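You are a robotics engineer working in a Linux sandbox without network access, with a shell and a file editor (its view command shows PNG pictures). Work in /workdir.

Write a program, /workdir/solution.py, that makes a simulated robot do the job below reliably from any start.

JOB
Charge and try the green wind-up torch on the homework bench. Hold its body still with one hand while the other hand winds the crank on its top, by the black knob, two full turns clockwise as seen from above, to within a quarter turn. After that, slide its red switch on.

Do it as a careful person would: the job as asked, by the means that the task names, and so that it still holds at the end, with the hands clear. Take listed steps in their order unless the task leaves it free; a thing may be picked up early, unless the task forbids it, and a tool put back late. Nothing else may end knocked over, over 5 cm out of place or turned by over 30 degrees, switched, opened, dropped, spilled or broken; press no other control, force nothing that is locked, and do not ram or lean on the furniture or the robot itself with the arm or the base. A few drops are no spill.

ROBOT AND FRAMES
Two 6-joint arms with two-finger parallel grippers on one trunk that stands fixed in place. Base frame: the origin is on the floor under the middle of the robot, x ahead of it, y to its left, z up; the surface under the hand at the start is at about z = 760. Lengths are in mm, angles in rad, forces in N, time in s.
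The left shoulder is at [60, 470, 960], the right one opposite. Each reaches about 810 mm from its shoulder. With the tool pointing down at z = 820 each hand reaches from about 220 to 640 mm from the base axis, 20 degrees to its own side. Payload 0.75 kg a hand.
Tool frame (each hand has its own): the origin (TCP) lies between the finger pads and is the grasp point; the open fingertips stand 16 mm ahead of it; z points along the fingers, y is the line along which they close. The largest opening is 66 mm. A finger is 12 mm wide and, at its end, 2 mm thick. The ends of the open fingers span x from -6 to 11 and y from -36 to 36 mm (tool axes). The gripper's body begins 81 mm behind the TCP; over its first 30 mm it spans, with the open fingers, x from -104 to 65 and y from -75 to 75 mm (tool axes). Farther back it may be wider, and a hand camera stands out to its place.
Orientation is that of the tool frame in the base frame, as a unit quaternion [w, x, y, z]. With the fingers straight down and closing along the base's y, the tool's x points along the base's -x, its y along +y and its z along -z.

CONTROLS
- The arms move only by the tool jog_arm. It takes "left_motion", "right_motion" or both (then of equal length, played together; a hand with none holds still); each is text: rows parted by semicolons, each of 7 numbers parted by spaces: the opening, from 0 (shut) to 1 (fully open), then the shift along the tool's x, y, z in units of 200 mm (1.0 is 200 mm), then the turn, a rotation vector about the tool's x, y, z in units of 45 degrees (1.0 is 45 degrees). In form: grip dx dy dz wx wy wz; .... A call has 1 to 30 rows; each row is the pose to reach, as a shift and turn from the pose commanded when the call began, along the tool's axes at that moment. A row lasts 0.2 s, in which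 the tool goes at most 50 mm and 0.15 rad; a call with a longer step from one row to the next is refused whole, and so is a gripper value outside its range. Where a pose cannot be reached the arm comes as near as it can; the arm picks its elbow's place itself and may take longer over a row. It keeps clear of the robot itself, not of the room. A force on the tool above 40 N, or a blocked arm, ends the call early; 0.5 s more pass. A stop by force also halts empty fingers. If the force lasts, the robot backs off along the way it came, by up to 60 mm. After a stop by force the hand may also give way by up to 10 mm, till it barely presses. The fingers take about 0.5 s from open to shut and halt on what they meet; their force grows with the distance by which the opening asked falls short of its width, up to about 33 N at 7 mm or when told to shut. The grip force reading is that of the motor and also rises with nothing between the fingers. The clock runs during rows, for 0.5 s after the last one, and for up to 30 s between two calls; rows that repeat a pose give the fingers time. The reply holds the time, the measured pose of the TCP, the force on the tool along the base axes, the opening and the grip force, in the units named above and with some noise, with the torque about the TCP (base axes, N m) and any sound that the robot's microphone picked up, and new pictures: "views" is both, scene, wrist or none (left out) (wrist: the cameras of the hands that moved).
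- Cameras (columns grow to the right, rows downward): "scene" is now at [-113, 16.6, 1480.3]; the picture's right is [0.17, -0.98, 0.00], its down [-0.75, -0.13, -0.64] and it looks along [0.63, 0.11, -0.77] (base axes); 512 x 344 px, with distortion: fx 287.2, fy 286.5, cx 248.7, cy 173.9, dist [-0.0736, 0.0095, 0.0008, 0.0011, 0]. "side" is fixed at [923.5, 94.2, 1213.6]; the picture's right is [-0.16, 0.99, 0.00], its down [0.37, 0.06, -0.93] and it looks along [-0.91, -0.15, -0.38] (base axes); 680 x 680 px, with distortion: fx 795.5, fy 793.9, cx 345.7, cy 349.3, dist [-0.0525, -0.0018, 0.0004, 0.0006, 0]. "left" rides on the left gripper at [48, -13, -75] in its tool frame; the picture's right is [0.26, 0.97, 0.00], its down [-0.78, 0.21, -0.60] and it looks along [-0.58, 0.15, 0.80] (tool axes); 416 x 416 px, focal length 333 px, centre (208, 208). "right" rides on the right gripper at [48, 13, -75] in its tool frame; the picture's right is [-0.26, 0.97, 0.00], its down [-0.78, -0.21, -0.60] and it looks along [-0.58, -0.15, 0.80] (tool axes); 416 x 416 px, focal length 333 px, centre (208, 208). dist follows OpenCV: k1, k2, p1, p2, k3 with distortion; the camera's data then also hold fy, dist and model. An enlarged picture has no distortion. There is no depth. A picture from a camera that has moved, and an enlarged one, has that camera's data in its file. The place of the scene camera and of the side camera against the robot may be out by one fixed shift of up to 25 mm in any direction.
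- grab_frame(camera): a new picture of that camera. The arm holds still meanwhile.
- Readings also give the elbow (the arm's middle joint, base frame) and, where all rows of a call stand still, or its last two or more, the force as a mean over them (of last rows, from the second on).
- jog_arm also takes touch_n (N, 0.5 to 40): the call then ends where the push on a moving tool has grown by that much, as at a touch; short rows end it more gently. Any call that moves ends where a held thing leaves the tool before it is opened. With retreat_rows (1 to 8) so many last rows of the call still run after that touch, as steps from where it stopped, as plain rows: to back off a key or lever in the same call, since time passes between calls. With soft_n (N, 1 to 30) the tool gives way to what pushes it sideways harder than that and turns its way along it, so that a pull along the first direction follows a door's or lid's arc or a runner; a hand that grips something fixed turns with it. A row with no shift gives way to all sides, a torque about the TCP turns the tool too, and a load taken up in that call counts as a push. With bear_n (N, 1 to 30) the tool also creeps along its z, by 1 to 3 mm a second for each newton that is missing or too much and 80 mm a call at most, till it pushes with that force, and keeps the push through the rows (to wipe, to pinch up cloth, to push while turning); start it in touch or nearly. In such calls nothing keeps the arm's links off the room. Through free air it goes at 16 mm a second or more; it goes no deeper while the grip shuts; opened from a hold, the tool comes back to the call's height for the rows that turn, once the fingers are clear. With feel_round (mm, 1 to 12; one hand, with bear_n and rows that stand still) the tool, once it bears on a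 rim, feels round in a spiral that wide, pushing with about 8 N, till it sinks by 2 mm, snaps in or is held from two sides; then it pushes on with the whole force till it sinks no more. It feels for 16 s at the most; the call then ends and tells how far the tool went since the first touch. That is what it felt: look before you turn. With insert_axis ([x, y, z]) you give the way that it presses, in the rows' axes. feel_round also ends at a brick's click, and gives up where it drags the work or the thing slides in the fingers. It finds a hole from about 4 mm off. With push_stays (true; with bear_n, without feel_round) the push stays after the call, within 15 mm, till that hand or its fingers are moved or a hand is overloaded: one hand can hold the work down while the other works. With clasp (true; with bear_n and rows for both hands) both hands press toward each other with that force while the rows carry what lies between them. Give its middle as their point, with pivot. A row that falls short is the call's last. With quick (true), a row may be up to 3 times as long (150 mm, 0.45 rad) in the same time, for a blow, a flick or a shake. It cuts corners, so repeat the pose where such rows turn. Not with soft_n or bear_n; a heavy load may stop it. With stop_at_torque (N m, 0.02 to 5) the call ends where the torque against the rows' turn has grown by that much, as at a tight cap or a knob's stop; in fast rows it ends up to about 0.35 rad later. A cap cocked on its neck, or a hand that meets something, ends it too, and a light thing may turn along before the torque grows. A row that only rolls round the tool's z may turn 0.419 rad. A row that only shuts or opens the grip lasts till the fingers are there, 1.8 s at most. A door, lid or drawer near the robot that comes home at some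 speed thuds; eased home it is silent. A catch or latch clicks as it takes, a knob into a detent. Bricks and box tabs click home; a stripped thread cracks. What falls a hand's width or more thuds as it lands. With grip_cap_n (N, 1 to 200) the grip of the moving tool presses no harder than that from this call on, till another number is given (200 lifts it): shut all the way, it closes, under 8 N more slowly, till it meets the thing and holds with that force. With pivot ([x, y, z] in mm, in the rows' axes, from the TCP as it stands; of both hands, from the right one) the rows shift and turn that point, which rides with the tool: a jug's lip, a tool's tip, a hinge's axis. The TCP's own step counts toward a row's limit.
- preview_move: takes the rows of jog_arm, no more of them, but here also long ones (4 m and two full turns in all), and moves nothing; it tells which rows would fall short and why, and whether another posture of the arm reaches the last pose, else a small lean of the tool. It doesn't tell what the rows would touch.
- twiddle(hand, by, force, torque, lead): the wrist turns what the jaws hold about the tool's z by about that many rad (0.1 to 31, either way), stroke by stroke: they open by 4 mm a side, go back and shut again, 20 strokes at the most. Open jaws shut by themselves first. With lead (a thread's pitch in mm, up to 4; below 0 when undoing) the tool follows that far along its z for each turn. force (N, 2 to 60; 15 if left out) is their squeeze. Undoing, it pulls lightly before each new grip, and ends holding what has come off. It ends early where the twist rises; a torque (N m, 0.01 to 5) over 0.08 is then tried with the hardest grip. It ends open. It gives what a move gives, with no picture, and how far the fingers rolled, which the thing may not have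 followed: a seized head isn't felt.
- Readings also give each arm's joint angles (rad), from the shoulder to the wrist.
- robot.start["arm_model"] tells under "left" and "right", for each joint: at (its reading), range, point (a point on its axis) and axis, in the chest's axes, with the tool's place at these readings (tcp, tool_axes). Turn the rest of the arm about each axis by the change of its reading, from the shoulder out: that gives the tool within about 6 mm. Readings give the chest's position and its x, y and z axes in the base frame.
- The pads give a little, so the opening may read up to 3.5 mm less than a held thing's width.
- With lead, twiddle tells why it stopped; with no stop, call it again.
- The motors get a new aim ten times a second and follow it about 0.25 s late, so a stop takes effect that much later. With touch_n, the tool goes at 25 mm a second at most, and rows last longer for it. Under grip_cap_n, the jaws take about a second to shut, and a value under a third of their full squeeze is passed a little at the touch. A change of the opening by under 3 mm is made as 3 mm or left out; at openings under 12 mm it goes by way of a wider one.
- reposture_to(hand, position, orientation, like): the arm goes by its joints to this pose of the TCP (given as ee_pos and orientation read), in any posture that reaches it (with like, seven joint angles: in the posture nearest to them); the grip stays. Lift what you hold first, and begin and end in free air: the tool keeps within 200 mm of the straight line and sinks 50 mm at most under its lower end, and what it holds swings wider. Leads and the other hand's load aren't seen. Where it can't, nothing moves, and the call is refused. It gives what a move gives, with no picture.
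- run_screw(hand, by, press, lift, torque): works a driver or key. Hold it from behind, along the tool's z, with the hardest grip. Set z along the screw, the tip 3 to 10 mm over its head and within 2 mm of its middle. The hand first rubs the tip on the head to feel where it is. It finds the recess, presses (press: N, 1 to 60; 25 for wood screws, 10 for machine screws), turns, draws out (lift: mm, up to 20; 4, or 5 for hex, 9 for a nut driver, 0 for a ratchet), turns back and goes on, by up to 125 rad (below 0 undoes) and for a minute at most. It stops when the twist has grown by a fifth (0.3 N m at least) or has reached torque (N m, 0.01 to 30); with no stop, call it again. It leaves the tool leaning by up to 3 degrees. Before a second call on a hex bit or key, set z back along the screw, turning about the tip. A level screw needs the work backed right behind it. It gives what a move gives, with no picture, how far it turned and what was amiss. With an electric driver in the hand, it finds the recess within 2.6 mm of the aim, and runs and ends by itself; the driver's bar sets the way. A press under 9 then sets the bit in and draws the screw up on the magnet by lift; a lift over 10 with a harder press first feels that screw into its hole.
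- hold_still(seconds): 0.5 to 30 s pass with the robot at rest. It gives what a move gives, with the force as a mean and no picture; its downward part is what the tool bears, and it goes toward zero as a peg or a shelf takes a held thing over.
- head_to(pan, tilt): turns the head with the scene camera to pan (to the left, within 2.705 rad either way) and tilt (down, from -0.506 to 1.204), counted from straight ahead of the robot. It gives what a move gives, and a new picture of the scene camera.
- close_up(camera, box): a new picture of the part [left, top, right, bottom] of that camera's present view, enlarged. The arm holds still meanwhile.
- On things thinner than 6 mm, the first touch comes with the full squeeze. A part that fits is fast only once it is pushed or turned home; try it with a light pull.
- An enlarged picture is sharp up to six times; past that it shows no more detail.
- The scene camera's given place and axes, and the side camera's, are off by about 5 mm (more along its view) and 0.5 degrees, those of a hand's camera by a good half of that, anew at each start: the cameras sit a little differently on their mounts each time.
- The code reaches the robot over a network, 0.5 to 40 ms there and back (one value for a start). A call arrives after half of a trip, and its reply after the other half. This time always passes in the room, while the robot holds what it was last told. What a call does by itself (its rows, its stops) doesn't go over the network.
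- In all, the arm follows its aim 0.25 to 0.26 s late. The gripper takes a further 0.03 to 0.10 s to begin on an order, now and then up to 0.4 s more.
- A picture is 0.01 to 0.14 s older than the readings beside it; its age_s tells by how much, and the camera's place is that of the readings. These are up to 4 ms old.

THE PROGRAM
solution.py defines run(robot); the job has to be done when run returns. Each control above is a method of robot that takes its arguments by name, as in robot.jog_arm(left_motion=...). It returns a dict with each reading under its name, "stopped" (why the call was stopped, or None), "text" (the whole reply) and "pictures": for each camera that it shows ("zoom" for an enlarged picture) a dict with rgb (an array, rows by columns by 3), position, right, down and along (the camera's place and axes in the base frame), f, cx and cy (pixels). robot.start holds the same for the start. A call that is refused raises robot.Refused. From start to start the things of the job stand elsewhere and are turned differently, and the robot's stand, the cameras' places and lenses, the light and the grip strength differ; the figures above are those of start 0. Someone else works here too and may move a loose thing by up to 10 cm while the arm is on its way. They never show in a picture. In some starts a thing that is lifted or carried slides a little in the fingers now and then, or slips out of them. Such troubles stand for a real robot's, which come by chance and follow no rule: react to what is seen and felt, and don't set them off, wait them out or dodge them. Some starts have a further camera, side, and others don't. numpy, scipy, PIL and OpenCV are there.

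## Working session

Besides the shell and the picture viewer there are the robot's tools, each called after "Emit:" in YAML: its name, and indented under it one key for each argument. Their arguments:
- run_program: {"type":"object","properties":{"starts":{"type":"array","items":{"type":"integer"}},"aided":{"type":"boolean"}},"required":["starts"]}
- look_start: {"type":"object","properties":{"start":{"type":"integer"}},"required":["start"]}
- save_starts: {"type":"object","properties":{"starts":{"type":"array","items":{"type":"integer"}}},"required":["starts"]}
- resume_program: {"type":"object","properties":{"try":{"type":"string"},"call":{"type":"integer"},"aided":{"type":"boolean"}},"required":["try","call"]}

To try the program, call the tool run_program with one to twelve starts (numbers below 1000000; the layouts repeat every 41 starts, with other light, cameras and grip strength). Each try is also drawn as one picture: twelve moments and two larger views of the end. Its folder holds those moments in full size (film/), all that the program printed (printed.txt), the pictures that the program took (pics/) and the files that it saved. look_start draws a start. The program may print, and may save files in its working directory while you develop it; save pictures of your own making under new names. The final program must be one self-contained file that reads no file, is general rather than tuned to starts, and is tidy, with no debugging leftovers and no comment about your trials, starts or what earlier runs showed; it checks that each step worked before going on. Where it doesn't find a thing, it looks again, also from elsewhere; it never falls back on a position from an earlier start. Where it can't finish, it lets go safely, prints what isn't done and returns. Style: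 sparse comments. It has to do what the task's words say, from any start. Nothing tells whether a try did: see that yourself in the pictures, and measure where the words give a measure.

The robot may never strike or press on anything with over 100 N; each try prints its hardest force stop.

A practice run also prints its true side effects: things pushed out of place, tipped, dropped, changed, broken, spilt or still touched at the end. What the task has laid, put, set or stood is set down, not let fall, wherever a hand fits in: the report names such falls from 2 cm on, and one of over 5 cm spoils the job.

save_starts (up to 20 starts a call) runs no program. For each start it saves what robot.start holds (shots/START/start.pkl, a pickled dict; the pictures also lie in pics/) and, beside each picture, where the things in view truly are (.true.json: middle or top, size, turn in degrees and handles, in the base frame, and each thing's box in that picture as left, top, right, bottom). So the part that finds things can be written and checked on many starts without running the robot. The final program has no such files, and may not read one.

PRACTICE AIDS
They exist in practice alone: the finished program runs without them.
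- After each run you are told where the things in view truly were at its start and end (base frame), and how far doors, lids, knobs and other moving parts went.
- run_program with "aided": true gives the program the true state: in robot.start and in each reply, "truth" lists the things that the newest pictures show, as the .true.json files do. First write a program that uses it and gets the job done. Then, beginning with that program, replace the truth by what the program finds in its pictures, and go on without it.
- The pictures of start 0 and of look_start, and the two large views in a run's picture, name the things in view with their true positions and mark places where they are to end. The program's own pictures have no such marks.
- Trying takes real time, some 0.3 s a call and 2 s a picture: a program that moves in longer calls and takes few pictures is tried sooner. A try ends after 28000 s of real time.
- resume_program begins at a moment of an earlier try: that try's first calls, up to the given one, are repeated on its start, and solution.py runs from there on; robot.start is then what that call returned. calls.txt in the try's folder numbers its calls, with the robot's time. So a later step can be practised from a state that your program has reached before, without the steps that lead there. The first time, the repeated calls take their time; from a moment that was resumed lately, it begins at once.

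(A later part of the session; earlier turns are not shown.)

```bash
cd /workdir; R=runs/015_start1; grep -E "PEEK|FIT" $R/printed.txt | cut -c1-170 | sed -n '18,60p'; cut -c1-220 $R/printed.txt | sed -n '/>> switch_on/,/>> let_go/p'
```

```text
FIT 13 [418.2 104.2 759.8] yaw 77.5 tilt [0.2 0.1] crank 67.8 slide 0.0 [56, 0, 0, 42, 23] [56, 0, 0, 45, 23] [0.1 0.1 0.4 0.2 0.4 0.2 0.8 0.5] 0.4s
    PEEK crank 622 rear [83.   1.6 79.3] front [-47.9  -0.9  24.1] [1.7, 1.6, 24.0]
FIT 14 [421.8 102.7 759.9] yaw 75.9 tilt [0.2 0.5] crank 23.4 slide 0.0 [66, 0, 0, 43, 8] [66, 0, 0, 46, 13] [0.1 0.1 0.4 0.6 0.3 0.2 1.2 0.5] 0.3s
    PEEK crank 667 rear [ 79.7 -26.1  80.3] front [-49.1  -2.8  22.9] [1.4, -1.1, 22.9]
FIT 15 [420.6 103.  759.6] yaw 77.1 tilt [0.2 0.1] crank -28.6 slide -0.1 [64, 15, 0, 44, 8] [64, 16, 0, 46, 12] [0.1 0.1 0.3 0.4 0.2 0.1 0.8 0.4] 0.4s
    PEEK crank 719 rear [ 51.7 -38.7  80.9] front [-49.1  -2.7  22.8] [1.2, -1.2, 22.3]
FIT 16 [416.8 106.4 760. ] yaw 78.5 tilt [ 0.8 -0.2] crank -86.8 slide -0.2 [46, 30, 19, 44, 16] [70, 31, 19, 47, 20] [0.1 0.1 0.2 0.1 0.2 0.1 0.6 0.2] 0.4s
    PEEK crank 777 rear [ 23.8 -27.3  80.6] front [-49.   -1.2  22.4] [0.1, -1.0, 21.8]
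FIT 17 [417.1 107.3 760.9] yaw 78.3 tilt [-0.4 -0.4] crank -137.7 slide -0.1 [82, 28, 31, 38, 21] [82, 30, 35, 47, 26] [0.1 0.1 0.1 0.2 0.1 0.1 0.5 0.2] 0.4s
    PEEK crank 828 rear [16.5  0.3 80.4] front [-48.    0.8  22.2] [0.7, -0.4, 21.9]
FIT 18 [416.9 106.7 761. ] yaw 78.3 tilt [-0.7  0.1] crank 174.3 slide 0.0 [63, 30, 23, 41, 19] [63, 31, 28, 47, 28] [0.1 0.1 0.1 0.3 0.1 0.1 0.5 0.1] 0.4s
    PEEK crank 876 rear [34.6 23.8 79. ] front [-48.1   0.9  22.1] [-0.2, -0.5, 21.8]
FIT 19 [419.6 104.8 760.3] yaw 77.8 tilt [-0.4  0.7] crank 120.9 slide -0.3 [54, 8, 4, 43, 18] [54, 10, 4, 46, 24] [0.2 0.1 0.3 0.3 0.4 0.1 0.9 0.3] 0.4s
    PEEK crank 929 rear [63.6 25.3 77.9] front [-48.1   0.8  22. ] [0.4, 0.1, 21.9]
FIT 20 [418.8 105.2 759.8] yaw 77.5 tilt [ 0.6 -0.5] crank 68.5 slide 0.0 [55, 0, 0, 30, 22] [56, 0, 0, 51, 22] [0.2 0.1 0.5 0.2 0.5 0.2 0.8 0.5] 0.4s
    PEEK crank 981 rear [83.2  3.2 79.3] front [-48.6  -0.   21.4] [1.7, 0.0, 21.5]
FIT 21 [420.3 103.3 759.2] yaw 77.3 tilt [0.3 0.3] crank 20.7 slide 0.0 [66, 0, 0, 42, 4] [66, 0, 0, 45, 11] [0.1 0.1 0.4 0.7 0.3 0.2 1.3 0.5] 0.4s
    PEEK crank 1029 rear [ 78.1 -25.4  78.6] front [-48.6  -0.2  21.3] [1.3, -0.2, 21.3]
FIT 22 [418.6 104.4 759.7] yaw 78.1 tilt [-0.1 -0. ] crank -35.0 slide -0.0 [58, 26, 0, 42, 9] [59, 26, 0, 46, 11] [0.1 0.1 0.3 0.4 0.3 0.2 0.9 0.4] 0.4s
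    PEEK crank 1085 rear [ 49.8 -40.4  77.9] front [-48.6  -0.2  21.3] [0.7, -0.5, 21.4]
FIT 23 [418.2 106.5 759.9] yaw 78.0 tilt [ 0.6 -0.4] crank -91.6 slide -0.2 [47, 31, 20, 43, 18] [65, 31, 22, 46, 23] [0.1 0.1 0.2 0.1 0.2 0.1 0.5 0.2] 0.4s
FIT 24 [421.3 110.8 756.6] yaw 77.6 tilt [-0.1 -1.1] crank -90.0 slide 0.0 [56, 0, 0, 34, 19] [68, 0, 0, 43, 19] [0.3 0.1 0.7 0.2 0.6 0.2 0.8 0.5] 0.2s
FIT 25 [418.2 105.  760.3] yaw 77.9 tilt [ 0.  -0.1] crank -90.1 slide 0.0 [74, 0, 0, 27, 22] [74, 0, 0, 47, 22] [0.1 0.1 0.5 0.2 0.5 0.1 0.9 0.5] 0.2s
FIT 26 [418.3 105.  762.4] yaw 77.8 tilt [-0.4  1.3] crank -89.6 slide 0.0 [93, 0, 0, 14, 34] [93, 0, 0, 53, 34] [0.1 0.1 0.3 0.2 0.3 0.1 0.5 0.5] 0.2s
FIT 27 [410.4 103.7 756.4] yaw 77.0 tilt [ 1.6 -0.4] crank -89.6 slide 0.4 [57, 25, 32, 0, 0] [57, 25, 37, 0, 0] [0.2 0.1 0.5 0.4 0.6 0.2 4.  0.4] 0.2s
    PEEK crank 1080 rear [71.9  0.6 25.8] front [-68.3  -3.1  64.5] [3.3, -1.7, 19.3]
    PEEK crank 1080 rear [73.3  0.1 25.3] front [-47.3 -10.4  64.7] [-2.3, 3.3, 0.5]
FIT 28 [420.6 108.1 761.2] yaw 77.8 tilt [-0.2 -1.3] crank -89.6 slide 14.8 [52, 18, 36, 0, 0] [52, 27, 37, 0, 0] [0.1 0.1 0.5 0.4 0.6 0.2 4.  0.3] 0.2s
>> switch_on right left
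>> inspect left [71.5 -0.  27.1]/-180/40
  l t=186.2 rows=7 tool=[438.3 196.8 887.3] lag=[-1 30 10 -9  0 -1] F=[-1.3, 0.0, -9.3] gap=66.0/0.1   T [413.0, 102.0, 782.0] yaw 76.0 tilt 0 crank 720.3 sw 0.0
FIT 24 [421.3 110.8 756.6] yaw 77.6 tilt [-0.1 -1.1] crank -90.0 slide 0.0 [56, 0, 0, 34, 19] [68, 0, 0, 43, 19] [0.3 0.1 0.7 0.2 0.6 0.2 0.8 0.5] 0.2s
    corr left [8.  5.7 8.3] [-1.8 -0.4  4.6]
>> grasp left [71.5 -0.  27.1]/-180/40
>> descend left [71.5 -0.  27.1]/-180/40
  l t=187.6 rows=3 tool=[434.2 175.2 866.6] lag=[  4  -8  11 -10   7   7] F=[-14.8, 6.9, 3.7] gap=66.0/0.0   T [413.0, 102.0, 782.0] yaw 76.0 tilt 0 crank 720.3 sw 0.0
FIT 25 [418.2 105.  760.3] yaw 77.9 tilt [ 0.  -0.1] crank -90.1 slide 0.0 [74, 0, 0, 27, 22] [74, 0, 0, 47, 22] [0.1 0.1 0.5 0.2 0.5 0.1 0.9 0.5] 0.2s
    corr left [8.8 6.4 7.9] [-1.9 -0.4  4.6]
  l t=189.2 rows=4 tool=[433.1 174.  824.8] lag=[ -1  -7 -10   3  10  -6] F=[0.1, 1.5, 4.4] gap=66.0/0.0   T [413.0, 102.0, 782.0] yaw 76.0 tilt 0 crank 720.3 sw 0.0
FIT 26 [418.3 105.  762.4] yaw 77.8 tilt [-0.4  1.3] crank -89.6 slide 0.0 [93, 0, 0, 14, 34] [93, 0, 0, 53, 34] [0.1 0.1 0.3 0.2 0.3 0.1 0.5 0.5] 0.2s
    corr left [9.9 5.3 6.9] [-0.6 -0.   4.6]
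  l t=190.3 rows=2 tool=[432.9 173.7 823. ] lag=[-6 33 -7 -3  2  1] F=[15.4, -7.6, -8.2] gap=66.0/0.0   T [413.0, 102.0, 782.0] yaw 76.0 tilt 0 crank 720.3 sw 0.0
  l t=191.2 rows=2 tool=[435.4 176.1 825.4] lag=[-4 32  9 -8 -2  5] F=[-1.0, -0.4, -8.9] gap=66.0/0.1   T [413.0, 102.0, 782.0] yaw 76.0 tilt 0 crank 720.3 sw 0.0
  l t=192.8 rows=5 tool=[436.1 174.8 791. ] lag=[  2 -13   7  -7   6   4] F=[-7.9, 4.7, 5.6] gap=66.0/0.1   T [413.0, 102.0, 782.0] yaw 76.0 tilt 0 crank 720.3 sw 0.0
  l t=193.7 rows=2 tool=[433.6 175.6 786.1] lag=[  1 -11  -8  -4   7   0] F=[0.7, -1.5, 4.6] gap=66.0/0.0   T [413.0, 102.0, 782.0] yaw 76.0 tilt 0 crank 720.3 sw 0.0
  l t=195.0 rows=3 tool=[433.7 175.7 785.9] lag=[  1 -10  -7  -6   6  -1] F=[2.8, -0.3, 7.5] gap=54.7/24.7   T [412.0, 102.0, 782.0] yaw 76.0 tilt 0 crank 720.3 sw 0.0
  l t=196.1 rows=3 tool=[433.7 175.7 786. ] lag=[  0 -37 -18 -27  18   5] F=[10.6, -2.4, 19.0] gap=54.7/24.9   T [412.0, 102.0, 782.0] yaw 76.0 tilt 0 crank 720.3 sw 0.0
>> release right
  r t=197.4 rows=3 tool=[405.9  55.8 774.8] lag=[ -2 -56 -19  -4  -6  -6] F=[-0.9, -2.8, 21.2] gap=65.1/0.0   T [412.0, 102.0, 782.0] yaw 76.0 tilt 0 crank 720.3 sw 0.0
  r t=199.5 rows=7 tool=[405.4  54.1 857. ] lag=[-2 36  5  4  3 -2] F=[-0.8, -0.4, -8.5] gap=65.8/0.0   T [412.0, 102.0, 782.0] yaw 76.0 tilt 0 crank 720.3 sw 0.0
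  r t=200.9 rows=4 tool=[406.1  37.8 866.8] lag=[ -1 -12  12   7  -6  -5] F=[-13.5, -17.7, 0.1] gap=65.8/0.1   T [412.0, 102.0, 782.0] yaw 76.0 tilt 0 crank 720.3 sw 0.0
FIT 27 [410.4 103.7 756.4] yaw 77.0 tilt [ 1.6 -0.4] crank -89.6 slide 0.4 [57, 25, 32, 0, 0] [57, 25, 37, 0, 0] [0.2 0.1 0.5 0.4 0.6 0.2 4.  0.4] 0.2s
    corr right [ 3.9  6.8 -0.1] [-2.1 -1.4  0.2]
  r t=202.6 rows=3 tool=[412.9  40.2 870.6] lag=[-1 -6  0  0  7  1] F=[-14.1, -17.7, 0.1] gap=3.9/0.0   T [412.0, 102.0, 782.0] yaw 76.0 tilt 0 crank 720.3 sw 0.0
  r t=204.1 rows=5 tool=[409.   39.4 835.2] lag=[  4  -8 -13  -9   7   8] F=[1.8, 3.3, 5.0] gap=3.9/0.0   T [412.0, 102.0, 782.0] yaw 76.0 tilt 0 crank 720.3 sw 0.0
  r t=205.1 rows=2 tool=[407.6  34.4 831.9] lag=[  1  41 -18   6  11  -2] F=[11.4, 14.6, -8.0] gap=3.9/0.1   T [412.0, 102.0, 782.0] yaw 76.0 tilt 0 crank 720.3 sw 0.0
  r t=206.0 rows=2 tool=[407.8  34.9 834.2] lag=[  0  38 -14  -5  11   9] F=[16.0, 17.7, -4.9] gap=3.9/0.1   T [412.0, 102.0, 782.0] yaw 76.0 tilt 0 crank 720.3 sw 0.0
  r t=207.0 rows=2 tool=[409.9  41.2 838.5] lag=[ 0 -5 -4 -3 10  2] F=[-13.5, -18.1, 1.3] gap=3.9/0.1   T [412.0, 102.0, 782.0] yaw 76.0 tilt 0 crank 720.3 sw 0.0
  r t=208.5 rows=5 tool=[407.6  37.9 824.5] lag=[ -1 -16  -8   7   5  -3] F=[-11.4, -12.9, 7.2] gap=3.7/0.1   T [412.0, 102.0, 782.0] yaw 76.0 tilt 0 crank 720.3 sw 0.0
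    PEEK crank 1080 rear [71.9  0.6 25.8] front [-68.3  -3.1  64.5] [3.3, -1.7, 19.3]
    PUSH 0 -5.916997497819757 [0.  0.9 5.2] [0. 0. 0.]
  r t=209.4 rows=2 tool=[412.3  42.5 824.6] lag=[ -4 -26  -2   5  12  -1] F=[-12.9, -17.7, 11.6] gap=3.5/0.0   T [412.0, 102.0, 782.0] yaw 77.0 tilt 0 crank 720.3 sw 0.0
  l t=209.4 rows=2 tool=[433.7 176.2 785.7] lag=[  0 -37 -18 -24  16   1] F=[4.4, -0.8, 19.0] gap=54.7/24.8   T [412.0, 102.0, 782.0] yaw 77.0 tilt 0 crank 720.3 sw 0.0
    PUSH 3 -0.8846326216702138 [ 0.  -2.5  5.3] [ 0.2  0.4 -0.1]
  r t=210.4 rows=2 tool=[416.   46.7 824.6] lag=[-11 -25   6   2   9  -5] F=[-15.1, -23.8, 11.3] gap=3.7/0.1   T [412.0, 102.0, 782.0] yaw 77.0 tilt 0 crank 720.3 sw 4.7
  l t=210.4 rows=2 tool=[433.7 176.2 785.6] lag=[  7 -37 -17 -21  15   1] F=[9.9, 0.9, 18.6] gap=54.7/25.1   T [412.0, 102.0, 782.0] yaw 77.0 tilt 0 crank 720.3 sw 4.7
    PUSH 6 3.9962823659952633 [ 0.  -5.2  5.3] [ 0.2  0.4 -0.2]
  r t=211.3 rows=2 tool=[416.6  53.2 824.8] lag=[-13 -24  12   2   3  -9] F=[-11.2, -19.8, 8.3] gap=3.9/0.4   T [412.0, 102.0, 782.0] yaw 77.0 tilt 0 crank 720.3 sw 11.6
  l t=211.3 rows=2 tool=[433.6 176.1 785.7] lag=[ 13 -36 -16 -18  13   1] F=[3.2, 4.4, 19.9] gap=54.7/25.1   T [412.0, 102.0, 782.0] yaw 77.0 tilt 0 crank 720.3 sw 11.6
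    PUSH 9 10.596731885845436 [ 0.  -4.5  5.5] [ 0.1  0.3 -0.1]
  r t=212.4 rows=2 tool=[419.1  56.9 824.7] lag=[0 0 0 0 0 0] F=[10.7, 12.8, 2.8] gap=3.5/0.1 stopped in row 2 (right hand): the force on the tool passed its limit at 40 N (the readings are from after the stop); the comm
  l t=212.4 rows=2 tool=[434.3 177.1 785.3] lag=[0 0 0 0 0 0] F=[-2.3, 3.3, 0.5] gap=54.7/25.1 stopped in row 2 (right hand): the force on the tool passed its limit at 40 N (the readings are from after the stop); the com
    PEEK crank 1080 rear [73.3  0.1 25.3] front [-47.3 -10.4  64.7] [-2.3, 3.3, 0.5]
  r t=213.4 rows=2 tool=[413.1  49.  824.8] lag=[  4  31 -13  -6   6   9] F=[16.6, 20.5, -5.4] gap=3.9/0.1   T [413.0, 104.0, 782.0] yaw 77.0 tilt 0 crank 720.3 sw 14.0
  l t=213.4 rows=2 tool=[434.2 177.1 785.2] lag=[  2 -39 -11 -32   8  10] F=[12.9, -4.2, 17.9] gap=54.7/24.8   T [413.0, 104.0, 782.0] yaw 77.0 tilt 0 crank 720.3 sw 14.0
  r t=214.3 rows=2 tool=[409.7  37.2 829.5] lag=[  5  31 -12  -5   8   7] F=[14.2, 19.0, -5.1] gap=3.9/0.1   T [413.0, 104.0, 782.0] yaw 77.0 tilt 0 crank 720.3 sw 14.0
  r t=215.2 rows=2 tool=[410.3  35.5 851.7] lag=[  4  26  12  -5 -11   5] F=[2.0, 2.7, -7.4] gap=3.9/0.1   T [413.0, 104.0, 782.0] yaw 77.0 tilt 0 crank 720.3 sw 14.0
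  r t=216.7 rows=3 tool=[410.2  35.9 853.6] lag=[ 2 26  6  1 -2 -1] F=[-2.0, -2.3, -8.2] gap=65.8/0.1   T [413.0, 104.0, 782.0] yaw 77.0 tilt 0 crank 720.3 sw 14.0
  r t=217.6 rows=2 tool=[408.3  36.  868.9] lag=[  3  24  18  -3 -16   5] F=[-1.2, -0.7, -9.2] gap=65.8/0.0   T [413.0, 104.0, 782.0] yaw 77.0 tilt 0 crank 720.3 sw 14.0
FIT 28 [420.6 108.1 761.2] yaw 77.8 tilt [-0.2 -1.3] crank -89.6 slide 14.8 [52, 18, 36, 0, 0] [52, 27, 37, 0, 0] [0.1 0.1 0.5 0.4 0.6 0.2 4.  0.3] 0.2s
    corr right [2.7 6.5 0.3] [-3.3 -1.2  0.3]
>> let_go
```

```bash
cd /workdir; cut -c1-200 runs/015_start1/printed.txt | sed -n '1,/>> wind/p'
```

```text
  l t=2.8 rows=11 tool=[ 299.8  380.9 1082.7] lag=[ 5 12 -5 -8  0  7] F=[12.1, -5.9, 6.6] gap=66.0/0.1   T [436.0, 60.0, 782.0] yaw 81.0 tilt 0 crank 0.0 sw 0.0
  r t=5.9 rows=13 tool=[ 299.5 -380.9 1082.2] lag=[-10  15  -6  14   4  -5] F=[11.1, 5.7, 7.6] gap=66.0/0.0   T [436.0, 60.0, 782.0] yaw 81.0 tilt 0 crank 0.0 sw 0.0
>> survey
FIT 0 [420.6  64.9 763.7] yaw 81.4 tilt [-0.2 -0.2] crank -90.9 slide -0.5 [76, 16, 19, 23, 10] [77, 16, 24, 28, 10] [0.2 0.5 0.7 0.3 0.3 0.2 0.5 0.4] 0.7s
>> inspect right [-45.5  -0.   27.1]/0/40
  r t=13.3 rows=19 tool=[409.5  -1.6 888. ] lag=[ -4 -13   9   4   8  -6] F=[-9.4, -10.7, 2.7] gap=66.0/0.1   T [436.0, 60.0, 782.0] yaw 81.0 tilt 0 crank 0.0 sw 0.0
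FIT 1 [444.9  61.1 765.8] yaw 81.2 tilt [-1.3 -3.5] crank -90.9 slide 0.4 [55, 15, 33, 0, 0] [55, 23, 35, 0, 0] [0.1 0.1 0.5 0.5 0.6 0.1 4.  0.3] 0.2s
    corr right [ 2.8  7.6 -1.5] [-3.5  1.3  0. ]
>> grasp right [-45.5  -0.   27.1]/0/40
>> descend right [-45.5  -0.   27.1]/0/40
  r t=14.6 rows=3 tool=[433.7  18.9 866.5] lag=[  2 -12   8  -3  11   3] F=[-11.6, -11.7, 4.0] gap=66.0/0.0   T [411.0, 103.0, 782.0] yaw 78.0 tilt 0 crank -0.0 sw 0.0
FIT 2 [421.6 102.8 759.2] yaw 78.3 tilt [1.5 1.5] crank -90.9 slide 0.1 [61, 26, 29, 0, 0] [63, 27, 36, 0, 0] [0.1 0.1 0.5 0.4 0.5 0.2 4.  0.3] 0.2s
>> release right
>> survey
  r t=15.8 rows=2 tool=[432.9  17.6 879.6] lag=[ 2 33  5 -3  2  3] F=[-0.6, 0.0, -8.8] gap=66.0/0.1   T [409.0, 106.0, 782.0] yaw 78.0 tilt 0 crank -0.0 sw 0.0
  r t=21.1 rows=18 tool=[ 298.5 -379.3 1083.8] lag=[-11  14  -2  19  -5  -3] F=[10.9, 4.8, 5.7] gap=66.0/0.1   T [409.0, 106.0, 782.0] yaw 78.0 tilt 0 crank -0.0 sw 0.0
FIT 3 [395.4 112.8 762.1] yaw 78.4 tilt [-0.1 -0.1] crank -92.2 slide -1.2 [72, 17, 17, 26, 11] [76, 17, 25, 29, 11] [0.3 0.5 0.8 0.3 0.3 0.2 0.5 0.4] 0.7s
>> inspect right [-45.5  -0.   27.1]/0/40
  r t=28.7 rows=20 tool=[381.7  45.6 886.5] lag=[ -5 -13  10   4   8  -9] F=[-9.3, -13.2, 4.3] gap=66.0/0.0   T [409.0, 106.0, 782.0] yaw 78.0 tilt 0 crank -0.0 sw 0.0
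FIT 4 [419.7 105.3 758.5] yaw 77.9 tilt [0.3 1.2] crank -92.2 slide 1.0 [55, 21, 32, 0, 0] [55, 23, 34, 0, 0] [0.1 0.1 0.5 0.5 0.6 0.1 4.  0.3] 0.2s
    corr right [ 2.   4.8 -1.5] [-2.3  0.9  0. ]
>> grasp right [-45.5  -0.   27.1]/0/40
>> descend right [-45.5  -0.   27.1]/0/40
  r t=30.3 rows=4 tool=[405.4  62.5 864.1] lag=[  1 -10  11  19  -1 -20] F=[-12.5, -15.1, 2.0] gap=66.0/0.0   T [409.0, 106.0, 782.0] yaw 78.0 tilt 0 crank -0.0 sw 0.0
FIT 5 [418.2 105.6 760.3] yaw 78.0 tilt [1.2 0.1] crank -92.2 slide 0.3 [84, 20, 36, 0, 0] [84, 26, 40, 0, 3] [0.1 0.1 0.3 0.4 0.4 0.1 4.  0.2] 0.2s
    corr right [-0.1  4.6 -2.2] [-2.1 -0.3  0. ]
  r t=31.9 rows=4 tool=[408.6  61.6 826.7] lag=[  2 -12  10  -4   7   3] F=[-11.2, -12.6, 4.3] gap=66.0/0.0   T [409.0, 106.0, 782.0] yaw 78.0 tilt 0 crank -0.0 sw 0.0
FIT 6 [419.  105.4 760.5] yaw 77.8 tilt [-0.1 -0.3] crank -92.2 slide 0.1 [88, 24, 42, 0, 0] [89, 36, 52, 0, 0] [0.1 0.1 0.2 0.2 0.3 0.1 4.  0.2] 0.2s
    corr right [-0.   4.9 -2.5] [-2.4 -0.2  0. ]
  r t=33.6 rows=5 tool=[409.2  61.3 787.8] lag=[  3 -13  -5 -18  11  17] F=[2.3, 2.5, 4.6] gap=66.0/0.1   T [409.0, 106.0, 782.0] yaw 78.0 tilt 0 crank -0.0 sw 0.0
  r t=35.1 rows=3 tool=[410.3  61.4 787.1] lag=[  3 -11  -6 -14   6  13] F=[-1.3, -1.6, 8.0] gap=54.7/24.1   T [410.0, 106.0, 783.0] yaw 79.0 tilt 0 crank -0.0 sw 0.0
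FIT 7 [421.2 105.6 761.1] yaw 78.5 tilt [-0.3  0.7] crank -92.2 slide 0.1 [56, 48, 57, 0, 0] [56, 63, 84, 0, 0] [0.1 0.1 0.2 0.1 0.3 0.1 4.  0.2] 0.2s
    corr right [-2.6  4.5 -4. ] [-1.7  0.2 -0.6]
  r t=36.4 rows=3 tool=[407.9  61.  785.3] lag=[ -1 -66 -27  16  -8  -7] F=[5.5, 7.4, 21.1] gap=54.7/24.9   T [410.0, 106.0, 782.0] yaw 79.0 tilt 0 crank -0.0 sw 0.0
>> wind right left
```

```bash
cd /workdir && ls && wc -l src/*.py dev/*.py && cat src/10_geometry.py
```

```text
dev
pics
runs
shots
solution.py
src
start0
  203 src/10_geometry.py
  302 src/20_vision.py
  177 src/25_plan.py
  164 src/30_arms.py
  219 src/40_job.py
   11 dev/a1.py
   68 dev/base.py
   18 dev/col.py
   25 dev/e1.py
   22 dev/e2.py
   25 dev/e3.py
   40 dev/e4.py
   24 dev/e5.py
   39 dev/e6.py
   28 dev/feas.py
   17 dev/feas2.py
   21 dev/feas3.py
   56 dev/fitfinger.py
   94 dev/fitmodel.py
   58 dev/hooks.py
   24 dev/k1.py
   20 dev/k2.py
   21 dev/k3.py
   20 dev/k4.py
   18 dev/kin0.py
   13 dev/mont.py
   21 dev/rect.py
   26 dev/tp.py
   10 dev/tp2.py
   22 dev/tv.py
   23 dev/tv2.py
   12 dev/tv3.py
 1841 total
"""Wind the torch's crank two turns clockwise while holding its body, then slide its switch on.

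Lengths are in mm, angles in rad. Poses are 4 x 4 matrices. The torch's frame lies on the bench
under its middle, with x from the lens to the crank end.
"""
import itertools

import cv2
import numpy as np
from scipy.spatial import ConvexHull
from scipy.spatial.transform import Rotation

BENCH = 760.0
HANDS = {"left": -1, "right": 1}
OTHER = {"left": "right", "right": "left"}
rad = np.radians


class Unfinished(Exception):
    """The job cannot be carried on."""


# ---------------------------------------------------------------- poses

def turn(x=0.0, y=0.0, z=0.0):
    return Rotation.from_rotvec([x, y, z]).as_matrix()


def rotvec(matrix):
    return Rotation.from_matrix(matrix[:3, :3]).as_rotvec()


def pose(rotation=np.eye(3), position=(0, 0, 0)):
    result = np.eye(4)
    result[:3, :3], result[:3, 3] = rotation, position
    return result


def raised(frame, height):
    return pose(position=(0, 0, height)) @ frame


def apply(frame, points):
    return np.asarray(points) @ np.swapaxes(frame[..., :3, :3], -1, -2) + frame[..., None, :3, 3]


def lying(x, y, yaw):
    """The frame, or a stack of frames, of something flat on the bench."""
    frame = np.tile(np.eye(4), np.broadcast(x, y, yaw).shape + (1, 1))
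    frame[..., 0, 0] = frame[..., 1, 1] = np.cos(yaw)
    frame[..., 0, 1], frame[..., 1, 0] = -np.sin(yaw), np.sin(yaw)
    frame[..., 0, 3], frame[..., 1, 3], frame[..., 2, 3] = x, y, BENCH
    return frame


def heading(frame):
    return np.arctan2(frame[..., 1, 0], frame[..., 0, 0])


def levelled(frame):
    return lying(frame[0, 3], frame[1, 3], heading(frame))


def wrap(angle):
    return (angle + np.pi) % (2 * np.pi) - np.pi


def apart(a, b):
    return np.linalg.norm(a[:3, 3] - b[:3, 3]), np.linalg.norm(rotvec(a[:3, :3].T @ b[:3, :3]))


def steps_needed(a, b, step, angle):
    return max(1, int(np.ceil(max(np.array(apart(a, b)) / [step, angle]))))


def line(a, b, count):
    """Evenly spaced poses after a, up to b."""
    way, spin = b[:3, 3] - a[:3, 3], rotvec(a[:3, :3].T @ b[:3, :3])
    return [pose(a[:3, :3] @ turn(*(spin * s)), a[:3, 3] + way * s) for s in np.arange(1, count + 1) / count]


# ---------------------------------------------------------------- arm kinematics

SHOULDER = np.array([60.0, -470.0, 960.0])
UPPER_ARM, ELBOW_BEND, FOREARM, WRIST = 305.85, 0.196, 300.0, 199.7


def forward(hand, q):
    swing = turn(z=q[0])
    forearm = swing @ turn(y=q[1] + q[2])
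    tool = forearm @ turn(z=q[3]) @ turn(y=q[4]) @ turn(z=q[5])
    elbow = SHOULDER * [1, HANDS[hand], 1] + UPPER_ARM * (swing @ turn(y=q[1] + ELBOW_BEND))[:, 2]
    return pose(tool, elbow + FOREARM * forearm[:, 2] + WRIST * tool[:, 2])


def inverse(hand, tool):
    """Joint angles for a pose or a stack of poses, elbow up and wrist bent down."""
    tool = np.asarray(tool)
    x, y, z = np.moveaxis(tool[..., :3, 3] - WRIST * tool[..., :3, 2] - SHOULDER * [1, HANDS[hand], 1], -1, 0)
    swing, chord, span = np.arctan2(y, x), np.arctan2(np.hypot(x, y), z), np.sqrt(x * x + y * y + z * z)
    upper = chord - np.arccos(np.clip((UPPER_ARM**2 + span**2 - FOREARM**2) / (2 * UPPER_ARM * span), -1, 1))
    lower = chord + np.arccos(np.clip((FOREARM**2 + span**2 - UPPER_ARM**2) / (2 * FOREARM * span), -1, 1))
    along = np.stack([np.cos(swing) * np.sin(lower), np.sin(swing) * np.sin(lower), np.cos(lower)], -1)
    across = np.stack([-np.sin(swing), np.cos(swing), 0 * swing], -1)
    m = np.stack([np.cross(across, along), across, along], -2) @ tool[..., :3, :3]
    return np.stack([swing, upper - ELBOW_BEND, lower - upper + ELBOW_BEND, np.arctan2(m[..., 1, 2], m[..., 0, 2]),
                     np.arccos(np.clip(m[..., 2, 2], -1, 1)), np.arctan2(m[..., 2, 1], -m[..., 2, 0])], -1)


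def jacobian(hand, q, point):
    """The way (m/rad) that each joint moves a point given in the tool's frame."""
    moves = np.array([apply(forward(hand, q + step), point)[0] for step in 0.001 * np.eye(6)])
    return (moves - apply(forward(hand, q), point)).T


def joint_room(q):
    """Roughly the angle left before a joint's end, the stretched arm or the straight wrist."""
    q = np.moveaxis(q, -1, 0)
    return np.min([1.7 - abs(q[0]), 1.17 - q[1], 0.6 * (q[2] - 0.3), 2.9 - q[2], 0.7 * (2.95 - abs(q[3])),
                   0.7 * (q[4] - 0.15), 2.12 - q[4], 0.7 * (2.95 - abs(q[5]))], 0)


# ---------------------------------------------------------------- shapes

def ball(count):
    k = np.arange(count) + 0.5
    z = 1 - 2 * k / count
    return np.c_[np.sqrt(1 - z * z) * np.cos(2.4 * k), np.sqrt(1 - z * z) * np.sin(2.4 * k), z]


def corners(*spans):
    return np.array(list(itertools.product(*spans)), float)


def rounded_box(centre, half, radius, count):
    """Surface points, each with its normal."""
    normals = ball(count)
    return np.stack([centre + np.sign(normals) * (np.array(half) - radius) + radius * normals, normals])


def cylinder(radius, low, high, rounding):
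    normals = ball(600)
    outward = normals * [1, 1, 0] / np.linalg.norm(normals[:, :2], axis=1, keepdims=True)
    heights = np.where(normals[:, 2:] > 0, high - rounding, low + rounding)
    return np.stack([outward * (radius - rounding) + heights * [0, 0, 1] + rounding * normals, normals])


def moved(frame, shape):
    return np.stack([apply(frame, shape[0]), shape[1] @ frame[:3, :3].T])


BODY_WIDTH, BODY_TOP = 55.0, 45.0
PIVOT, THROW, KNOB_WIDTH, KNOB_TOP = np.array([38.5, 0.0, 0.0]), 35.0, 16.0, 88.0
SWITCH, SWITCH_HALF, SWITCH_TRAVEL = np.array([-43.8, -4.0, 50.7]), (4.0, 6.9, 5.9), 14.0
SHAPES = {"body": rounded_box((8.5, 0, 22.5), (74.9, 27.3, 22.4), 12.0, 1500),
          "head": moved(pose(turn(y=np.pi / 2), (0, 0, 22.5)), cylinder(21.1, -83.7, -64.0, 1.0)),
          "switch": rounded_box(SWITCH, SWITCH_HALF, 2.0, 300),
          "knob": moved(pose(position=(THROW, 0, 0)), cylinder(KNOB_WIDTH / 2, 60.0, KNOB_TOP, 1.0)),
          "lever": rounded_box((16, 0, 57), (22, 5.5, 2), 0.5, 60),
          "hub": cylinder(8.0, 55.0, 59.0, 0.5)}


def knob_at(crank):
    return PIVOT + THROW * np.array([np.cos(crank), np.sin(crank), 0])


def part_frame(name, crank, slide):
    if name in ("knob", "lever", "hub"):
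        return pose(turn(z=crank), PIVOT)
    return pose(position=(slide * (name == "switch"), 0, 0))


def torch_parts(frame, crank, slide):
    return {name: moved(frame @ part_frame(name, crank, slide), shape) for name, shape in SHAPES.items()}


PAD = np.array([4.0, 0.0, 10.0])
HAND_BLOCKS = [corners((-30, 30), (-77, 77), (-106, -81)), corners((-35, 35), (-35, 35), (-230, -100)),
               corners((45, 65), (-23, 23), (-92, -70)),
               np.array([[x, y, z] for x, z in ((-104, -108), (-93, -92), (-30, -110), (-61, -142)) for y in (-23, 23)])]


def finger(side, gap):
    outline = np.array([[-0.9, -0.4, 15.5], [8.9, -0.4, 15.5], [-0.9, 1.1, 15.5], [8.9, 1.1, 15.5],
                        [-20.9, 5.0, -40.5], [24.0, 5.0, -40.5], [-17.0, 28.4, -40.5], [19.2, 28.4, -40.5]])
    return (outline + [0, gap / 2, 0]) * [1, side, 1]


def finger_root(side, gap):
    return (corners((-24, 28), (5, 27), (-81, -40)) + [0, gap / 2, 0]) * [1, side, 1]


def hand_parts(gap):
    return [part(side, gap) for part in (finger, finger_root) for side in (-1, 1)] + HAND_BLOCKS


def grip_pose(point, pointing, tilt, pad=PAD):
    """Tool pose with the pads at the point, the fingers tilted towards a direction and the camera above them."""
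    rotation = turn(z=pointing) @ turn(y=np.pi - tilt) @ turn(z=np.pi)
    return pose(rotation, np.asarray(point) - rotation @ pad)
```

```bash
cd /workdir && cat src/20_vision.py
```

```text
# ---------------------------------------------------------------- pictures

def is_green(c):
    return (c[..., 1] > 1.05 * c[..., 0] + 2) & (c[..., 1] > 1.3 * c[..., 2]) & (c[..., 1] > 25)


def is_red(c):
    return (c[..., 0] > 1.9 * c[..., 1] + 10) & (c[..., 0] > 1.9 * c[..., 2]) & (c[..., 0] > 60)


def is_wood(c):
    r, g, b = np.moveaxis(c, -1, 0)
    return (r > 1.08 * g) & (r < 1.65 * g) & (g > 1.16 * b) & (g < 2.6 * b) & (r > 65)


def is_black(c):
    return (c.max(-1) < 75) & ~is_green(c)


def is_grey(c):
    return (c.max(-1) - c.min(-1) < 10 + 0.2 * c.max(-1)) & ~is_green(c)


def is_dull(c):
    return is_black(c) | is_grey(c) & (c.max(-1) < 140)


# For each colour: its test, the channel weights that set it off, and the least step at an edge.
GREEN, RED = (is_green, (-1.0, 1.3, -0.3), 16), (is_red, (1.0, -1.0, 0.0), 30)
BLACK, METAL = (is_dull, (-0.6, -0.6, 0.9), 18), (is_grey, (-0.3, -0.7, 1.0), 16)
FINGER = (is_black, (-0.5, -0.5, 0.0), 25)
# For each part: its colour, and the parts that may lie in front of it.
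LOOKS = {"body": (GREEN, ("head", "switch", "knob", "lever", "hub")), "switch": (RED, ("knob", "lever", "hub")),
         "head": (BLACK, ("body", "switch", "knob")), "knob": (BLACK, ()), "lever": (METAL, ("knob", "hub"))}


class View:
    """An undistorted picture, its camera, and the pixels that the robot's hands hide."""

    def __init__(self, picture):
        rgb = np.ascontiguousarray(picture["rgb"])
        self.focal = np.array([picture["f"], picture.get("fy") or picture["f"]])
        self.centre = np.array([picture["cx"], picture["cy"]])
        if picture.get("dist") is not None:
            matrix = np.array([[self.focal[0], 0, self.centre[0]], [0, self.focal[1], self.centre[1]], [0, 0, 1]])
            rgb = cv2.undistort(rgb, matrix, np.array(picture["dist"], float))
        self.rgb = rgb.astype(np.float32)
        axes = np.array([picture["right"], picture["down"], picture["along"]]).T
        self.camera = pose(Rotation.from_matrix(axes).as_matrix(), picture["position"])
        self.hidden = np.zeros(rgb.shape[:2], bool)

    def depth(self, points):
        return (points - self.camera[:3, 3]) @ self.camera[:3, 2]

    def project(self, points):
        local = (points - self.camera[:3, 3]) @ self.camera[:3, :3]
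        return local[..., :2] / np.maximum(local[..., 2:], 5.0) * self.focal + self.centre

    def ground(self, pixel, height):
        ray = self.camera[:3, :3] @ np.append((pixel - self.centre) / self.focal, 1)
        return self.camera[:3, 3] + ray * (height - self.camera[2, 3]) / min(ray[2], -1e-3)

    def sample(self, pixels, image=None, outside=0):
        image = self.rgb if image is None else image.astype(np.float32)
        maps = np.clip(pixels, -9, 9999).astype(np.float32)
        return cv2.remap(image, maps[..., 0], maps[..., 1], cv2.INTER_LINEAR, borderValue=(outside,) * 3)

    def region(self, points, grow=0):
        mask = np.zeros(self.hidden.shape, np.uint8)
        if (self.depth(points) > 5).any():
            hull = cv2.convexHull(np.round(self.project(points)).astype(np.int32))
            cv2.fillConvexPoly(mask, hull, 1)
            if grow >= 1:
                cv2.polylines(mask, [hull], True, 1, 2 * int(min(grow, 60)))
        return mask > 0

    def hide(self, points, margin):
        self.hidden |= self.region(points, margin * self.focal[0] / max(self.depth(points).mean(), 40))

    def facing(self, shape):
        """A glossy part's points without the sides seen at a grazing angle, which mirror the bench."""
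        points, normals = shape
        sight = self.camera[:3, 3] - points
        return points[(normals[:, 2] > 0) | ((sight * normals).sum(1) > 0.25 * np.linalg.norm(sight, axis=1))]

    def outline(self, points, spacing):
        """Points along a convex part's silhouette, with their pixels and outward normals."""
        points = points[self.depth(points) > 15]
        if len(points) < 4:
            return np.zeros((0, 3)), np.zeros((0, 2)), np.zeros((0, 2))
        order = cv2.convexHull(self.project(points).astype(np.float32), returnPoints=False)[:, 0]
        ring = points[np.append(order, order[0])]
        pixels, depth = self.project(ring), self.depth(ring)
        sides = np.diff(pixels, axis=0)
        lengths = np.linalg.norm(sides, axis=1) + 1e-9
        ends = np.cumsum(lengths)
        marks = np.arange(spacing / 2, ends[-1], spacing)
        i = np.searchsorted(ends, marks)
        share = 1 - (ends[i] - marks) / lengths[i]
        share = share / depth[i + 1] / (share / depth[i + 1] + (1 - share) / depth[i])
        spots = ring[i] + share[:, None] * (ring[i + 1] - ring[i])
        return spots, self.project(spots), sides[i][:, ::-1] * [1, -1] / lengths[i, None]

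    def edges(self, points, colour, reach, spacing, covered):
        """Where a part's silhouette really runs: model points, found pixels, normals, and how many were sought."""
        spots, pixels, normals = self.outline(points, spacing)
        if len(spots):
            free = self.sample(pixels[:, None] + np.array([-3, 0, 3])[:, None] * normals[:, None], covered, 1).max(1) == 0
            spots, pixels, normals = spots[free], pixels[free], normals[free]
        if not len(spots):
            return spots, pixels, normals, 0
        test, weights, least = colour
        steps = np.arange(-reach - 4, reach + 4.1, 0.5)
        places = pixels[:, None] + steps[:, None] * normals[:, None]
        colours, blocked = self.sample(places), self.sample(places, self.hidden, 1) > 0
        level, inside = colours @ np.array(weights), test(colours)
        drop = level[:, :-6] - level[:, 6:]
        beyond = ~inside[:, 14:-2] & ~inside[:, 16:] | (level[:, 2:-14] - level[:, 14:-2] > 1.6 * least)
        fits = inside[:, :-16] & inside[:, 2:-14] & beyond & (drop[:, 5:-5] > least)
        fits &= ~blocked[:, :-16] & ~blocked[:, 16:]
        score = fits * drop[:, 5:-5] * (1 - 0.3 * abs(steps[8:-8]) / reach)
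        window = score.argmax(1)[:, None] + np.arange(11)
        peak = np.take_along_axis(drop, window, 1)
        peak = np.maximum(peak - 0.6 * peak.max(1, keepdims=True), 0) + 1e-9
        offset = (peak * steps[window + 3]).sum(1) / peak.sum(1)
        found = score.max(1) > 0
        return spots[found], (pixels + offset[:, None] * normals)[found], normals[found], len(spots)


def solve(misfit, start, mean, spread, scale):
    """Robust least squares with a Gaussian prior; gives the values, their covariance and the last misfits."""
    values = np.array(start, float)
    for _ in range(4):
        errors = misfit(values)
        slope = np.stack([(misfit(values + 0.01 * step) - errors) / 0.01 for step in np.eye(len(values))], 1)
        weights = 1 / (1 + (errors / scale) ** 2) / max(scale, 1.0) ** 2
        normal = slope.T @ (slope * weights[:, None]) + np.diag(1 / spread**2)
        values -= np.linalg.solve(normal, slope.T @ (errors * weights) + (values - mean) / spread**2)
    return values, np.linalg.inv(normal), misfit(values)


def mount_offset(view, tool, gap):
    """How far a hand's camera sits off its nominal place (tool axes), from the outline of the open fingers."""
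    fingers = [finger(side, gap) for side in (-1, 1)]
    covered = np.zeros(view.hidden.shape, bool)
    covered[int(0.8 * len(covered)):] = True
    best, best_count = None, 0
    for start in ((0, 0, 0), (2, 0, 3), (-2, 0, -3), (0, 3, 0), (0, -3, 0)):
        offset = np.array(start, float)
        for reach in (16, 9, 5, 3):
            found = [view.edges(apply(tool, f - offset), FINGER, reach, 5, covered) for f in fingers]
            spots, pixels, normals = (np.concatenate([f[k] for f in found]) for k in range(3))
            spots = spots + tool[:3, :3] @ offset

            def misfit(values):
                return ((view.project(spots - tool[:3, :3] @ values) - pixels) * normals).sum(1)

            offset, _, errors = solve(misfit, offset, 0, np.full(3, 3.0), max(reach / 4, 0.7))
        count = (abs(errors) < 1).sum()
        if count > max(best_count, 0.45 * sum(f[3] for f in found)) and abs(offset).max() < 12:
            best, best_count = offset, count
    return best


class Sighting:
    """The torch as one picture shows it: its frame, the crank's angle and the switch's travel."""

    def __init__(self, frame, crank, slide):
        self.frame, self.crank, self.slide = frame, crank, slide
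        self.matched, self.sought = dict.fromkeys(LOOKS, 0), dict.fromkeys(LOOKS, 0)
        self.doubt = np.full(8, np.inf)

    def shows(self, part, least, share):
        return self.matched[part] >= max(least, share * self.sought[part])

    def shows_crank(self):
        return self.matched["knob"] + self.matched["lever"] >= 10 and self.doubt[6] < 5

    def sound(self):
        switch_fits = self.sought["switch"] < 12 or self.shows("switch", 0, 0.3)
        return self.shows("body", 20, 0.55) and switch_fits and self.doubt[:2].max() < 3


def fit_outline(view, guess, slack, reaches):
    """Fit the torch's silhouettes to a picture.

    slack: how far the guess may be off in height (mm), tilt and crank angle (degrees) and switch travel (mm).
    """
    middle = np.array([0.0, 0.0, 35.0])
    anchor = apply(guess.frame, middle)[0]
    spread = np.array([25, 25, slack[0], slack[1], slack[1], 12, min(slack[2], 20), slack[3]], float)

    def state(v):
        rotation = guess.frame[:3, :3] @ turn(*rad(v[3:6]))
        frame = pose(rotation, anchor + guess.frame[:3, :3] @ v[:3] - rotation @ middle)
        return frame, guess.crank + rad(v[6]), guess.slide + v[7]

    def place(name, frame, crank, slide):
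        return frame @ part_frame(name, crank, slide)

    values = np.zeros(8)
    for reach in reaches:
        now = state(values)
        parts, found = torch_parts(*now), {}
        regions = {name: view.region(shape[0], 2) for name, shape in parts.items()}
        for name, (colour, covers) in LOOKS.items():
            covered = np.any([view.hidden] + [regions[other] for other in covers], 0)
            spots, *edges = view.edges(view.facing(parts[name]), colour, reach, 6 if name == "body" else 4, covered)
            found[name] = apply(np.linalg.inv(place(name, *now)), spots), *edges

        def misfit(v):
            trial = state(v)
            return np.concatenate([((view.project(apply(place(name, *trial), spots)) - pixels) * normals).sum(1)
                                   for name, (spots, pixels, normals, _) in found.items()])

        values, covariance, errors = solve(misfit, values, 0, spread, max(reach / 4, 0.8))
    result = Sighting(*state(values))
    result.doubt = np.sqrt(np.diag(covariance))
    for name, part_errors in zip(found, np.split(errors, np.cumsum([len(f[0]) for f in found.values()]))):
        result.matched[name], result.sought[name] = int((abs(part_errors) < 1.8).sum()), found[name][3]
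    return result


def rough_frames(view, near, reach, yaws, slide):
    """The likeliest flat poses of the torch near a place, by matching its silhouette in a plan view."""
    cell, height, half = 2.5, BENCH + 35, 56
    more = int(reach / cell)
    seen = ~view.hidden * 1.0
    green, black, red = (test(view.rgb) * seen for test in (is_green, is_black, is_red))
    evidence = {"body": green - 0.8 * (seen - green) + 0.5 * black, "switch": 4 * red - green, "head": 0.6 * black - green}
    axis = np.arange(-half - more, half + more + 1) * cell
    grid = np.stack(np.broadcast_arrays(near[0] + axis[None], near[1] + axis[:, None], height), -1)
    plans = {name: view.sample(view.project(grid), image) for name, image in evidence.items()}
    eye, results = view.camera[:3, 3], []
    for yaw in yaws:
        parts, shapes = torch_parts(lying(near[0], near[1], yaw), 0, slide), {}
        for name in evidence:
            rays = parts[name][0] - eye
            plan = (eye + rays * (height - eye[2]) / np.minimum(rays[:, 2:], -10))[:, :2] - near[:2]
            hull = cv2.convexHull(np.round(plan / cell + half).astype(np.int32))
            shapes[name] = cv2.fillConvexPoly(np.zeros((2 * half + 1,) * 2, np.float32), hull, 1)
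        shapes["head"] *= 1 - shapes["body"]
        shapes["body"] *= 1 - shapes["switch"]
        score = sum(cv2.matchTemplate(plans[name], shapes[name], cv2.TM_CCORR) for name in evidence)
        _, value, _, (i, j) = cv2.minMaxLoc(score)
        results.append((value, lying(near[0] + (i - more) * cell, near[1] + (j - more) * cell, yaw)))
    return [frame for _, frame in sorted(results, key=lambda r: -r[0])]


def rough_crank(view, frame, angles):
    """The angle at which the picture best shows a bare lever and a black knob."""
    lever = corners(np.linspace(11, 27, 6), (-2.5, 0, 2.5), (59,))
    knob = corners(THROW + np.array([-4, 0, 4]), (-4, 0, 4), (76, 82, 88))
    coloured = is_green(view.rgb) | is_wood(view.rgb)
    bare = np.where(view.hidden, 0.5, ~coloured)
    black = np.where(view.hidden, 0.5, 0.5 * is_dull(view.rgb) + 0.5 * ~coloured)
    frames = np.array([frame @ pose(turn(z=a), PIVOT) for a in angles])
    score = sum(view.sample(view.project(apply(frames, dots)), image, 0.5).mean(1)
                for dots, image in ((lever, bare), (knob, black)))
    offsets = wrap(angles - angles[score.argmax()])
    return angles[score.argmax()] + offsets[(score >= score.max() - 0.03) & (abs(offsets) < 0.4)].mean()


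def rough_slide(view, frame):
    """The travel at which the picture best shows the red switch."""
    travels = np.arange(-3, SWITCH_TRAVEL + 3.1, 0.5)
    top = SWITCH + corners((-3, -1, 1, 3), (-4, 0, 4), (SWITCH_HALF[2],))
    score = view.sample(view.project(apply(frame, top + travels[:, None, None] * [1, 0, 0])), is_red(view.rgb)).mean(1)
    return travels[score >= score.max() - 0.05].mean()


def search(view, guess, reach, yaws, slack):
    """Find the torch around a guess; None if no pose there matches the picture."""
    first = rough_frames(view, guess.frame[:3, 3], reach, heading(guess.frame) + yaws, guess.slide)
    starts = [first[0]] + [f for f in first if abs(wrap(heading(f) - heading(first[0]))) > 2][:1]
    starts = [rough_frames(view, f[:3, 3], 20, heading(f) + rad(np.arange(-8, 9, 4)), guess.slide)[0] for f in starts]
    cranks = guess.crank + rad(np.arange(-slack[2], slack[2] + 1, 4))
    best = None
    for frame in starts + [guess.frame]:
        seen = Sighting(frame, guess.crank, guess.slide)
        for reaches in ((14, 8, 5), (8, 5, 3, 3)):
            crank = rough_crank(view, seen.frame, cranks) if slack[2] > 20 else guess.crank
            slide = rough_slide(view, seen.frame) if slack[3] > 3 else guess.slide
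            seen = fit_outline(view, Sighting(seen.frame, crank, slide), slack, reaches)
        if seen.sound() and (best is None or sum(seen.matched.values()) > sum(best.matched.values())):
            best = seen
    return best


def green_places(view):
    """Bench positions of the green patches that are large enough to be the torch, largest first."""
    green = cv2.morphologyEx(is_green(view.rgb).astype(np.uint8), cv2.MORPH_CLOSE, np.ones((3, 3), np.uint8))
    _, _, stats, centres = cv2.connectedComponentsWithStats(green)
    places = []
    for area, centre in zip(stats[1:, cv2.CC_STAT_AREA], centres[1:]):
        place = view.ground(centre, BENCH + 30)
        size = area * (view.depth(place) / view.focal[0]) ** 2
        if 1200 < size < 25000 and np.hypot(*place[:2]) < 1100:
            places.append((size, place))
    return [place for _, place in sorted(places, key=lambda p: -p[0])]
```

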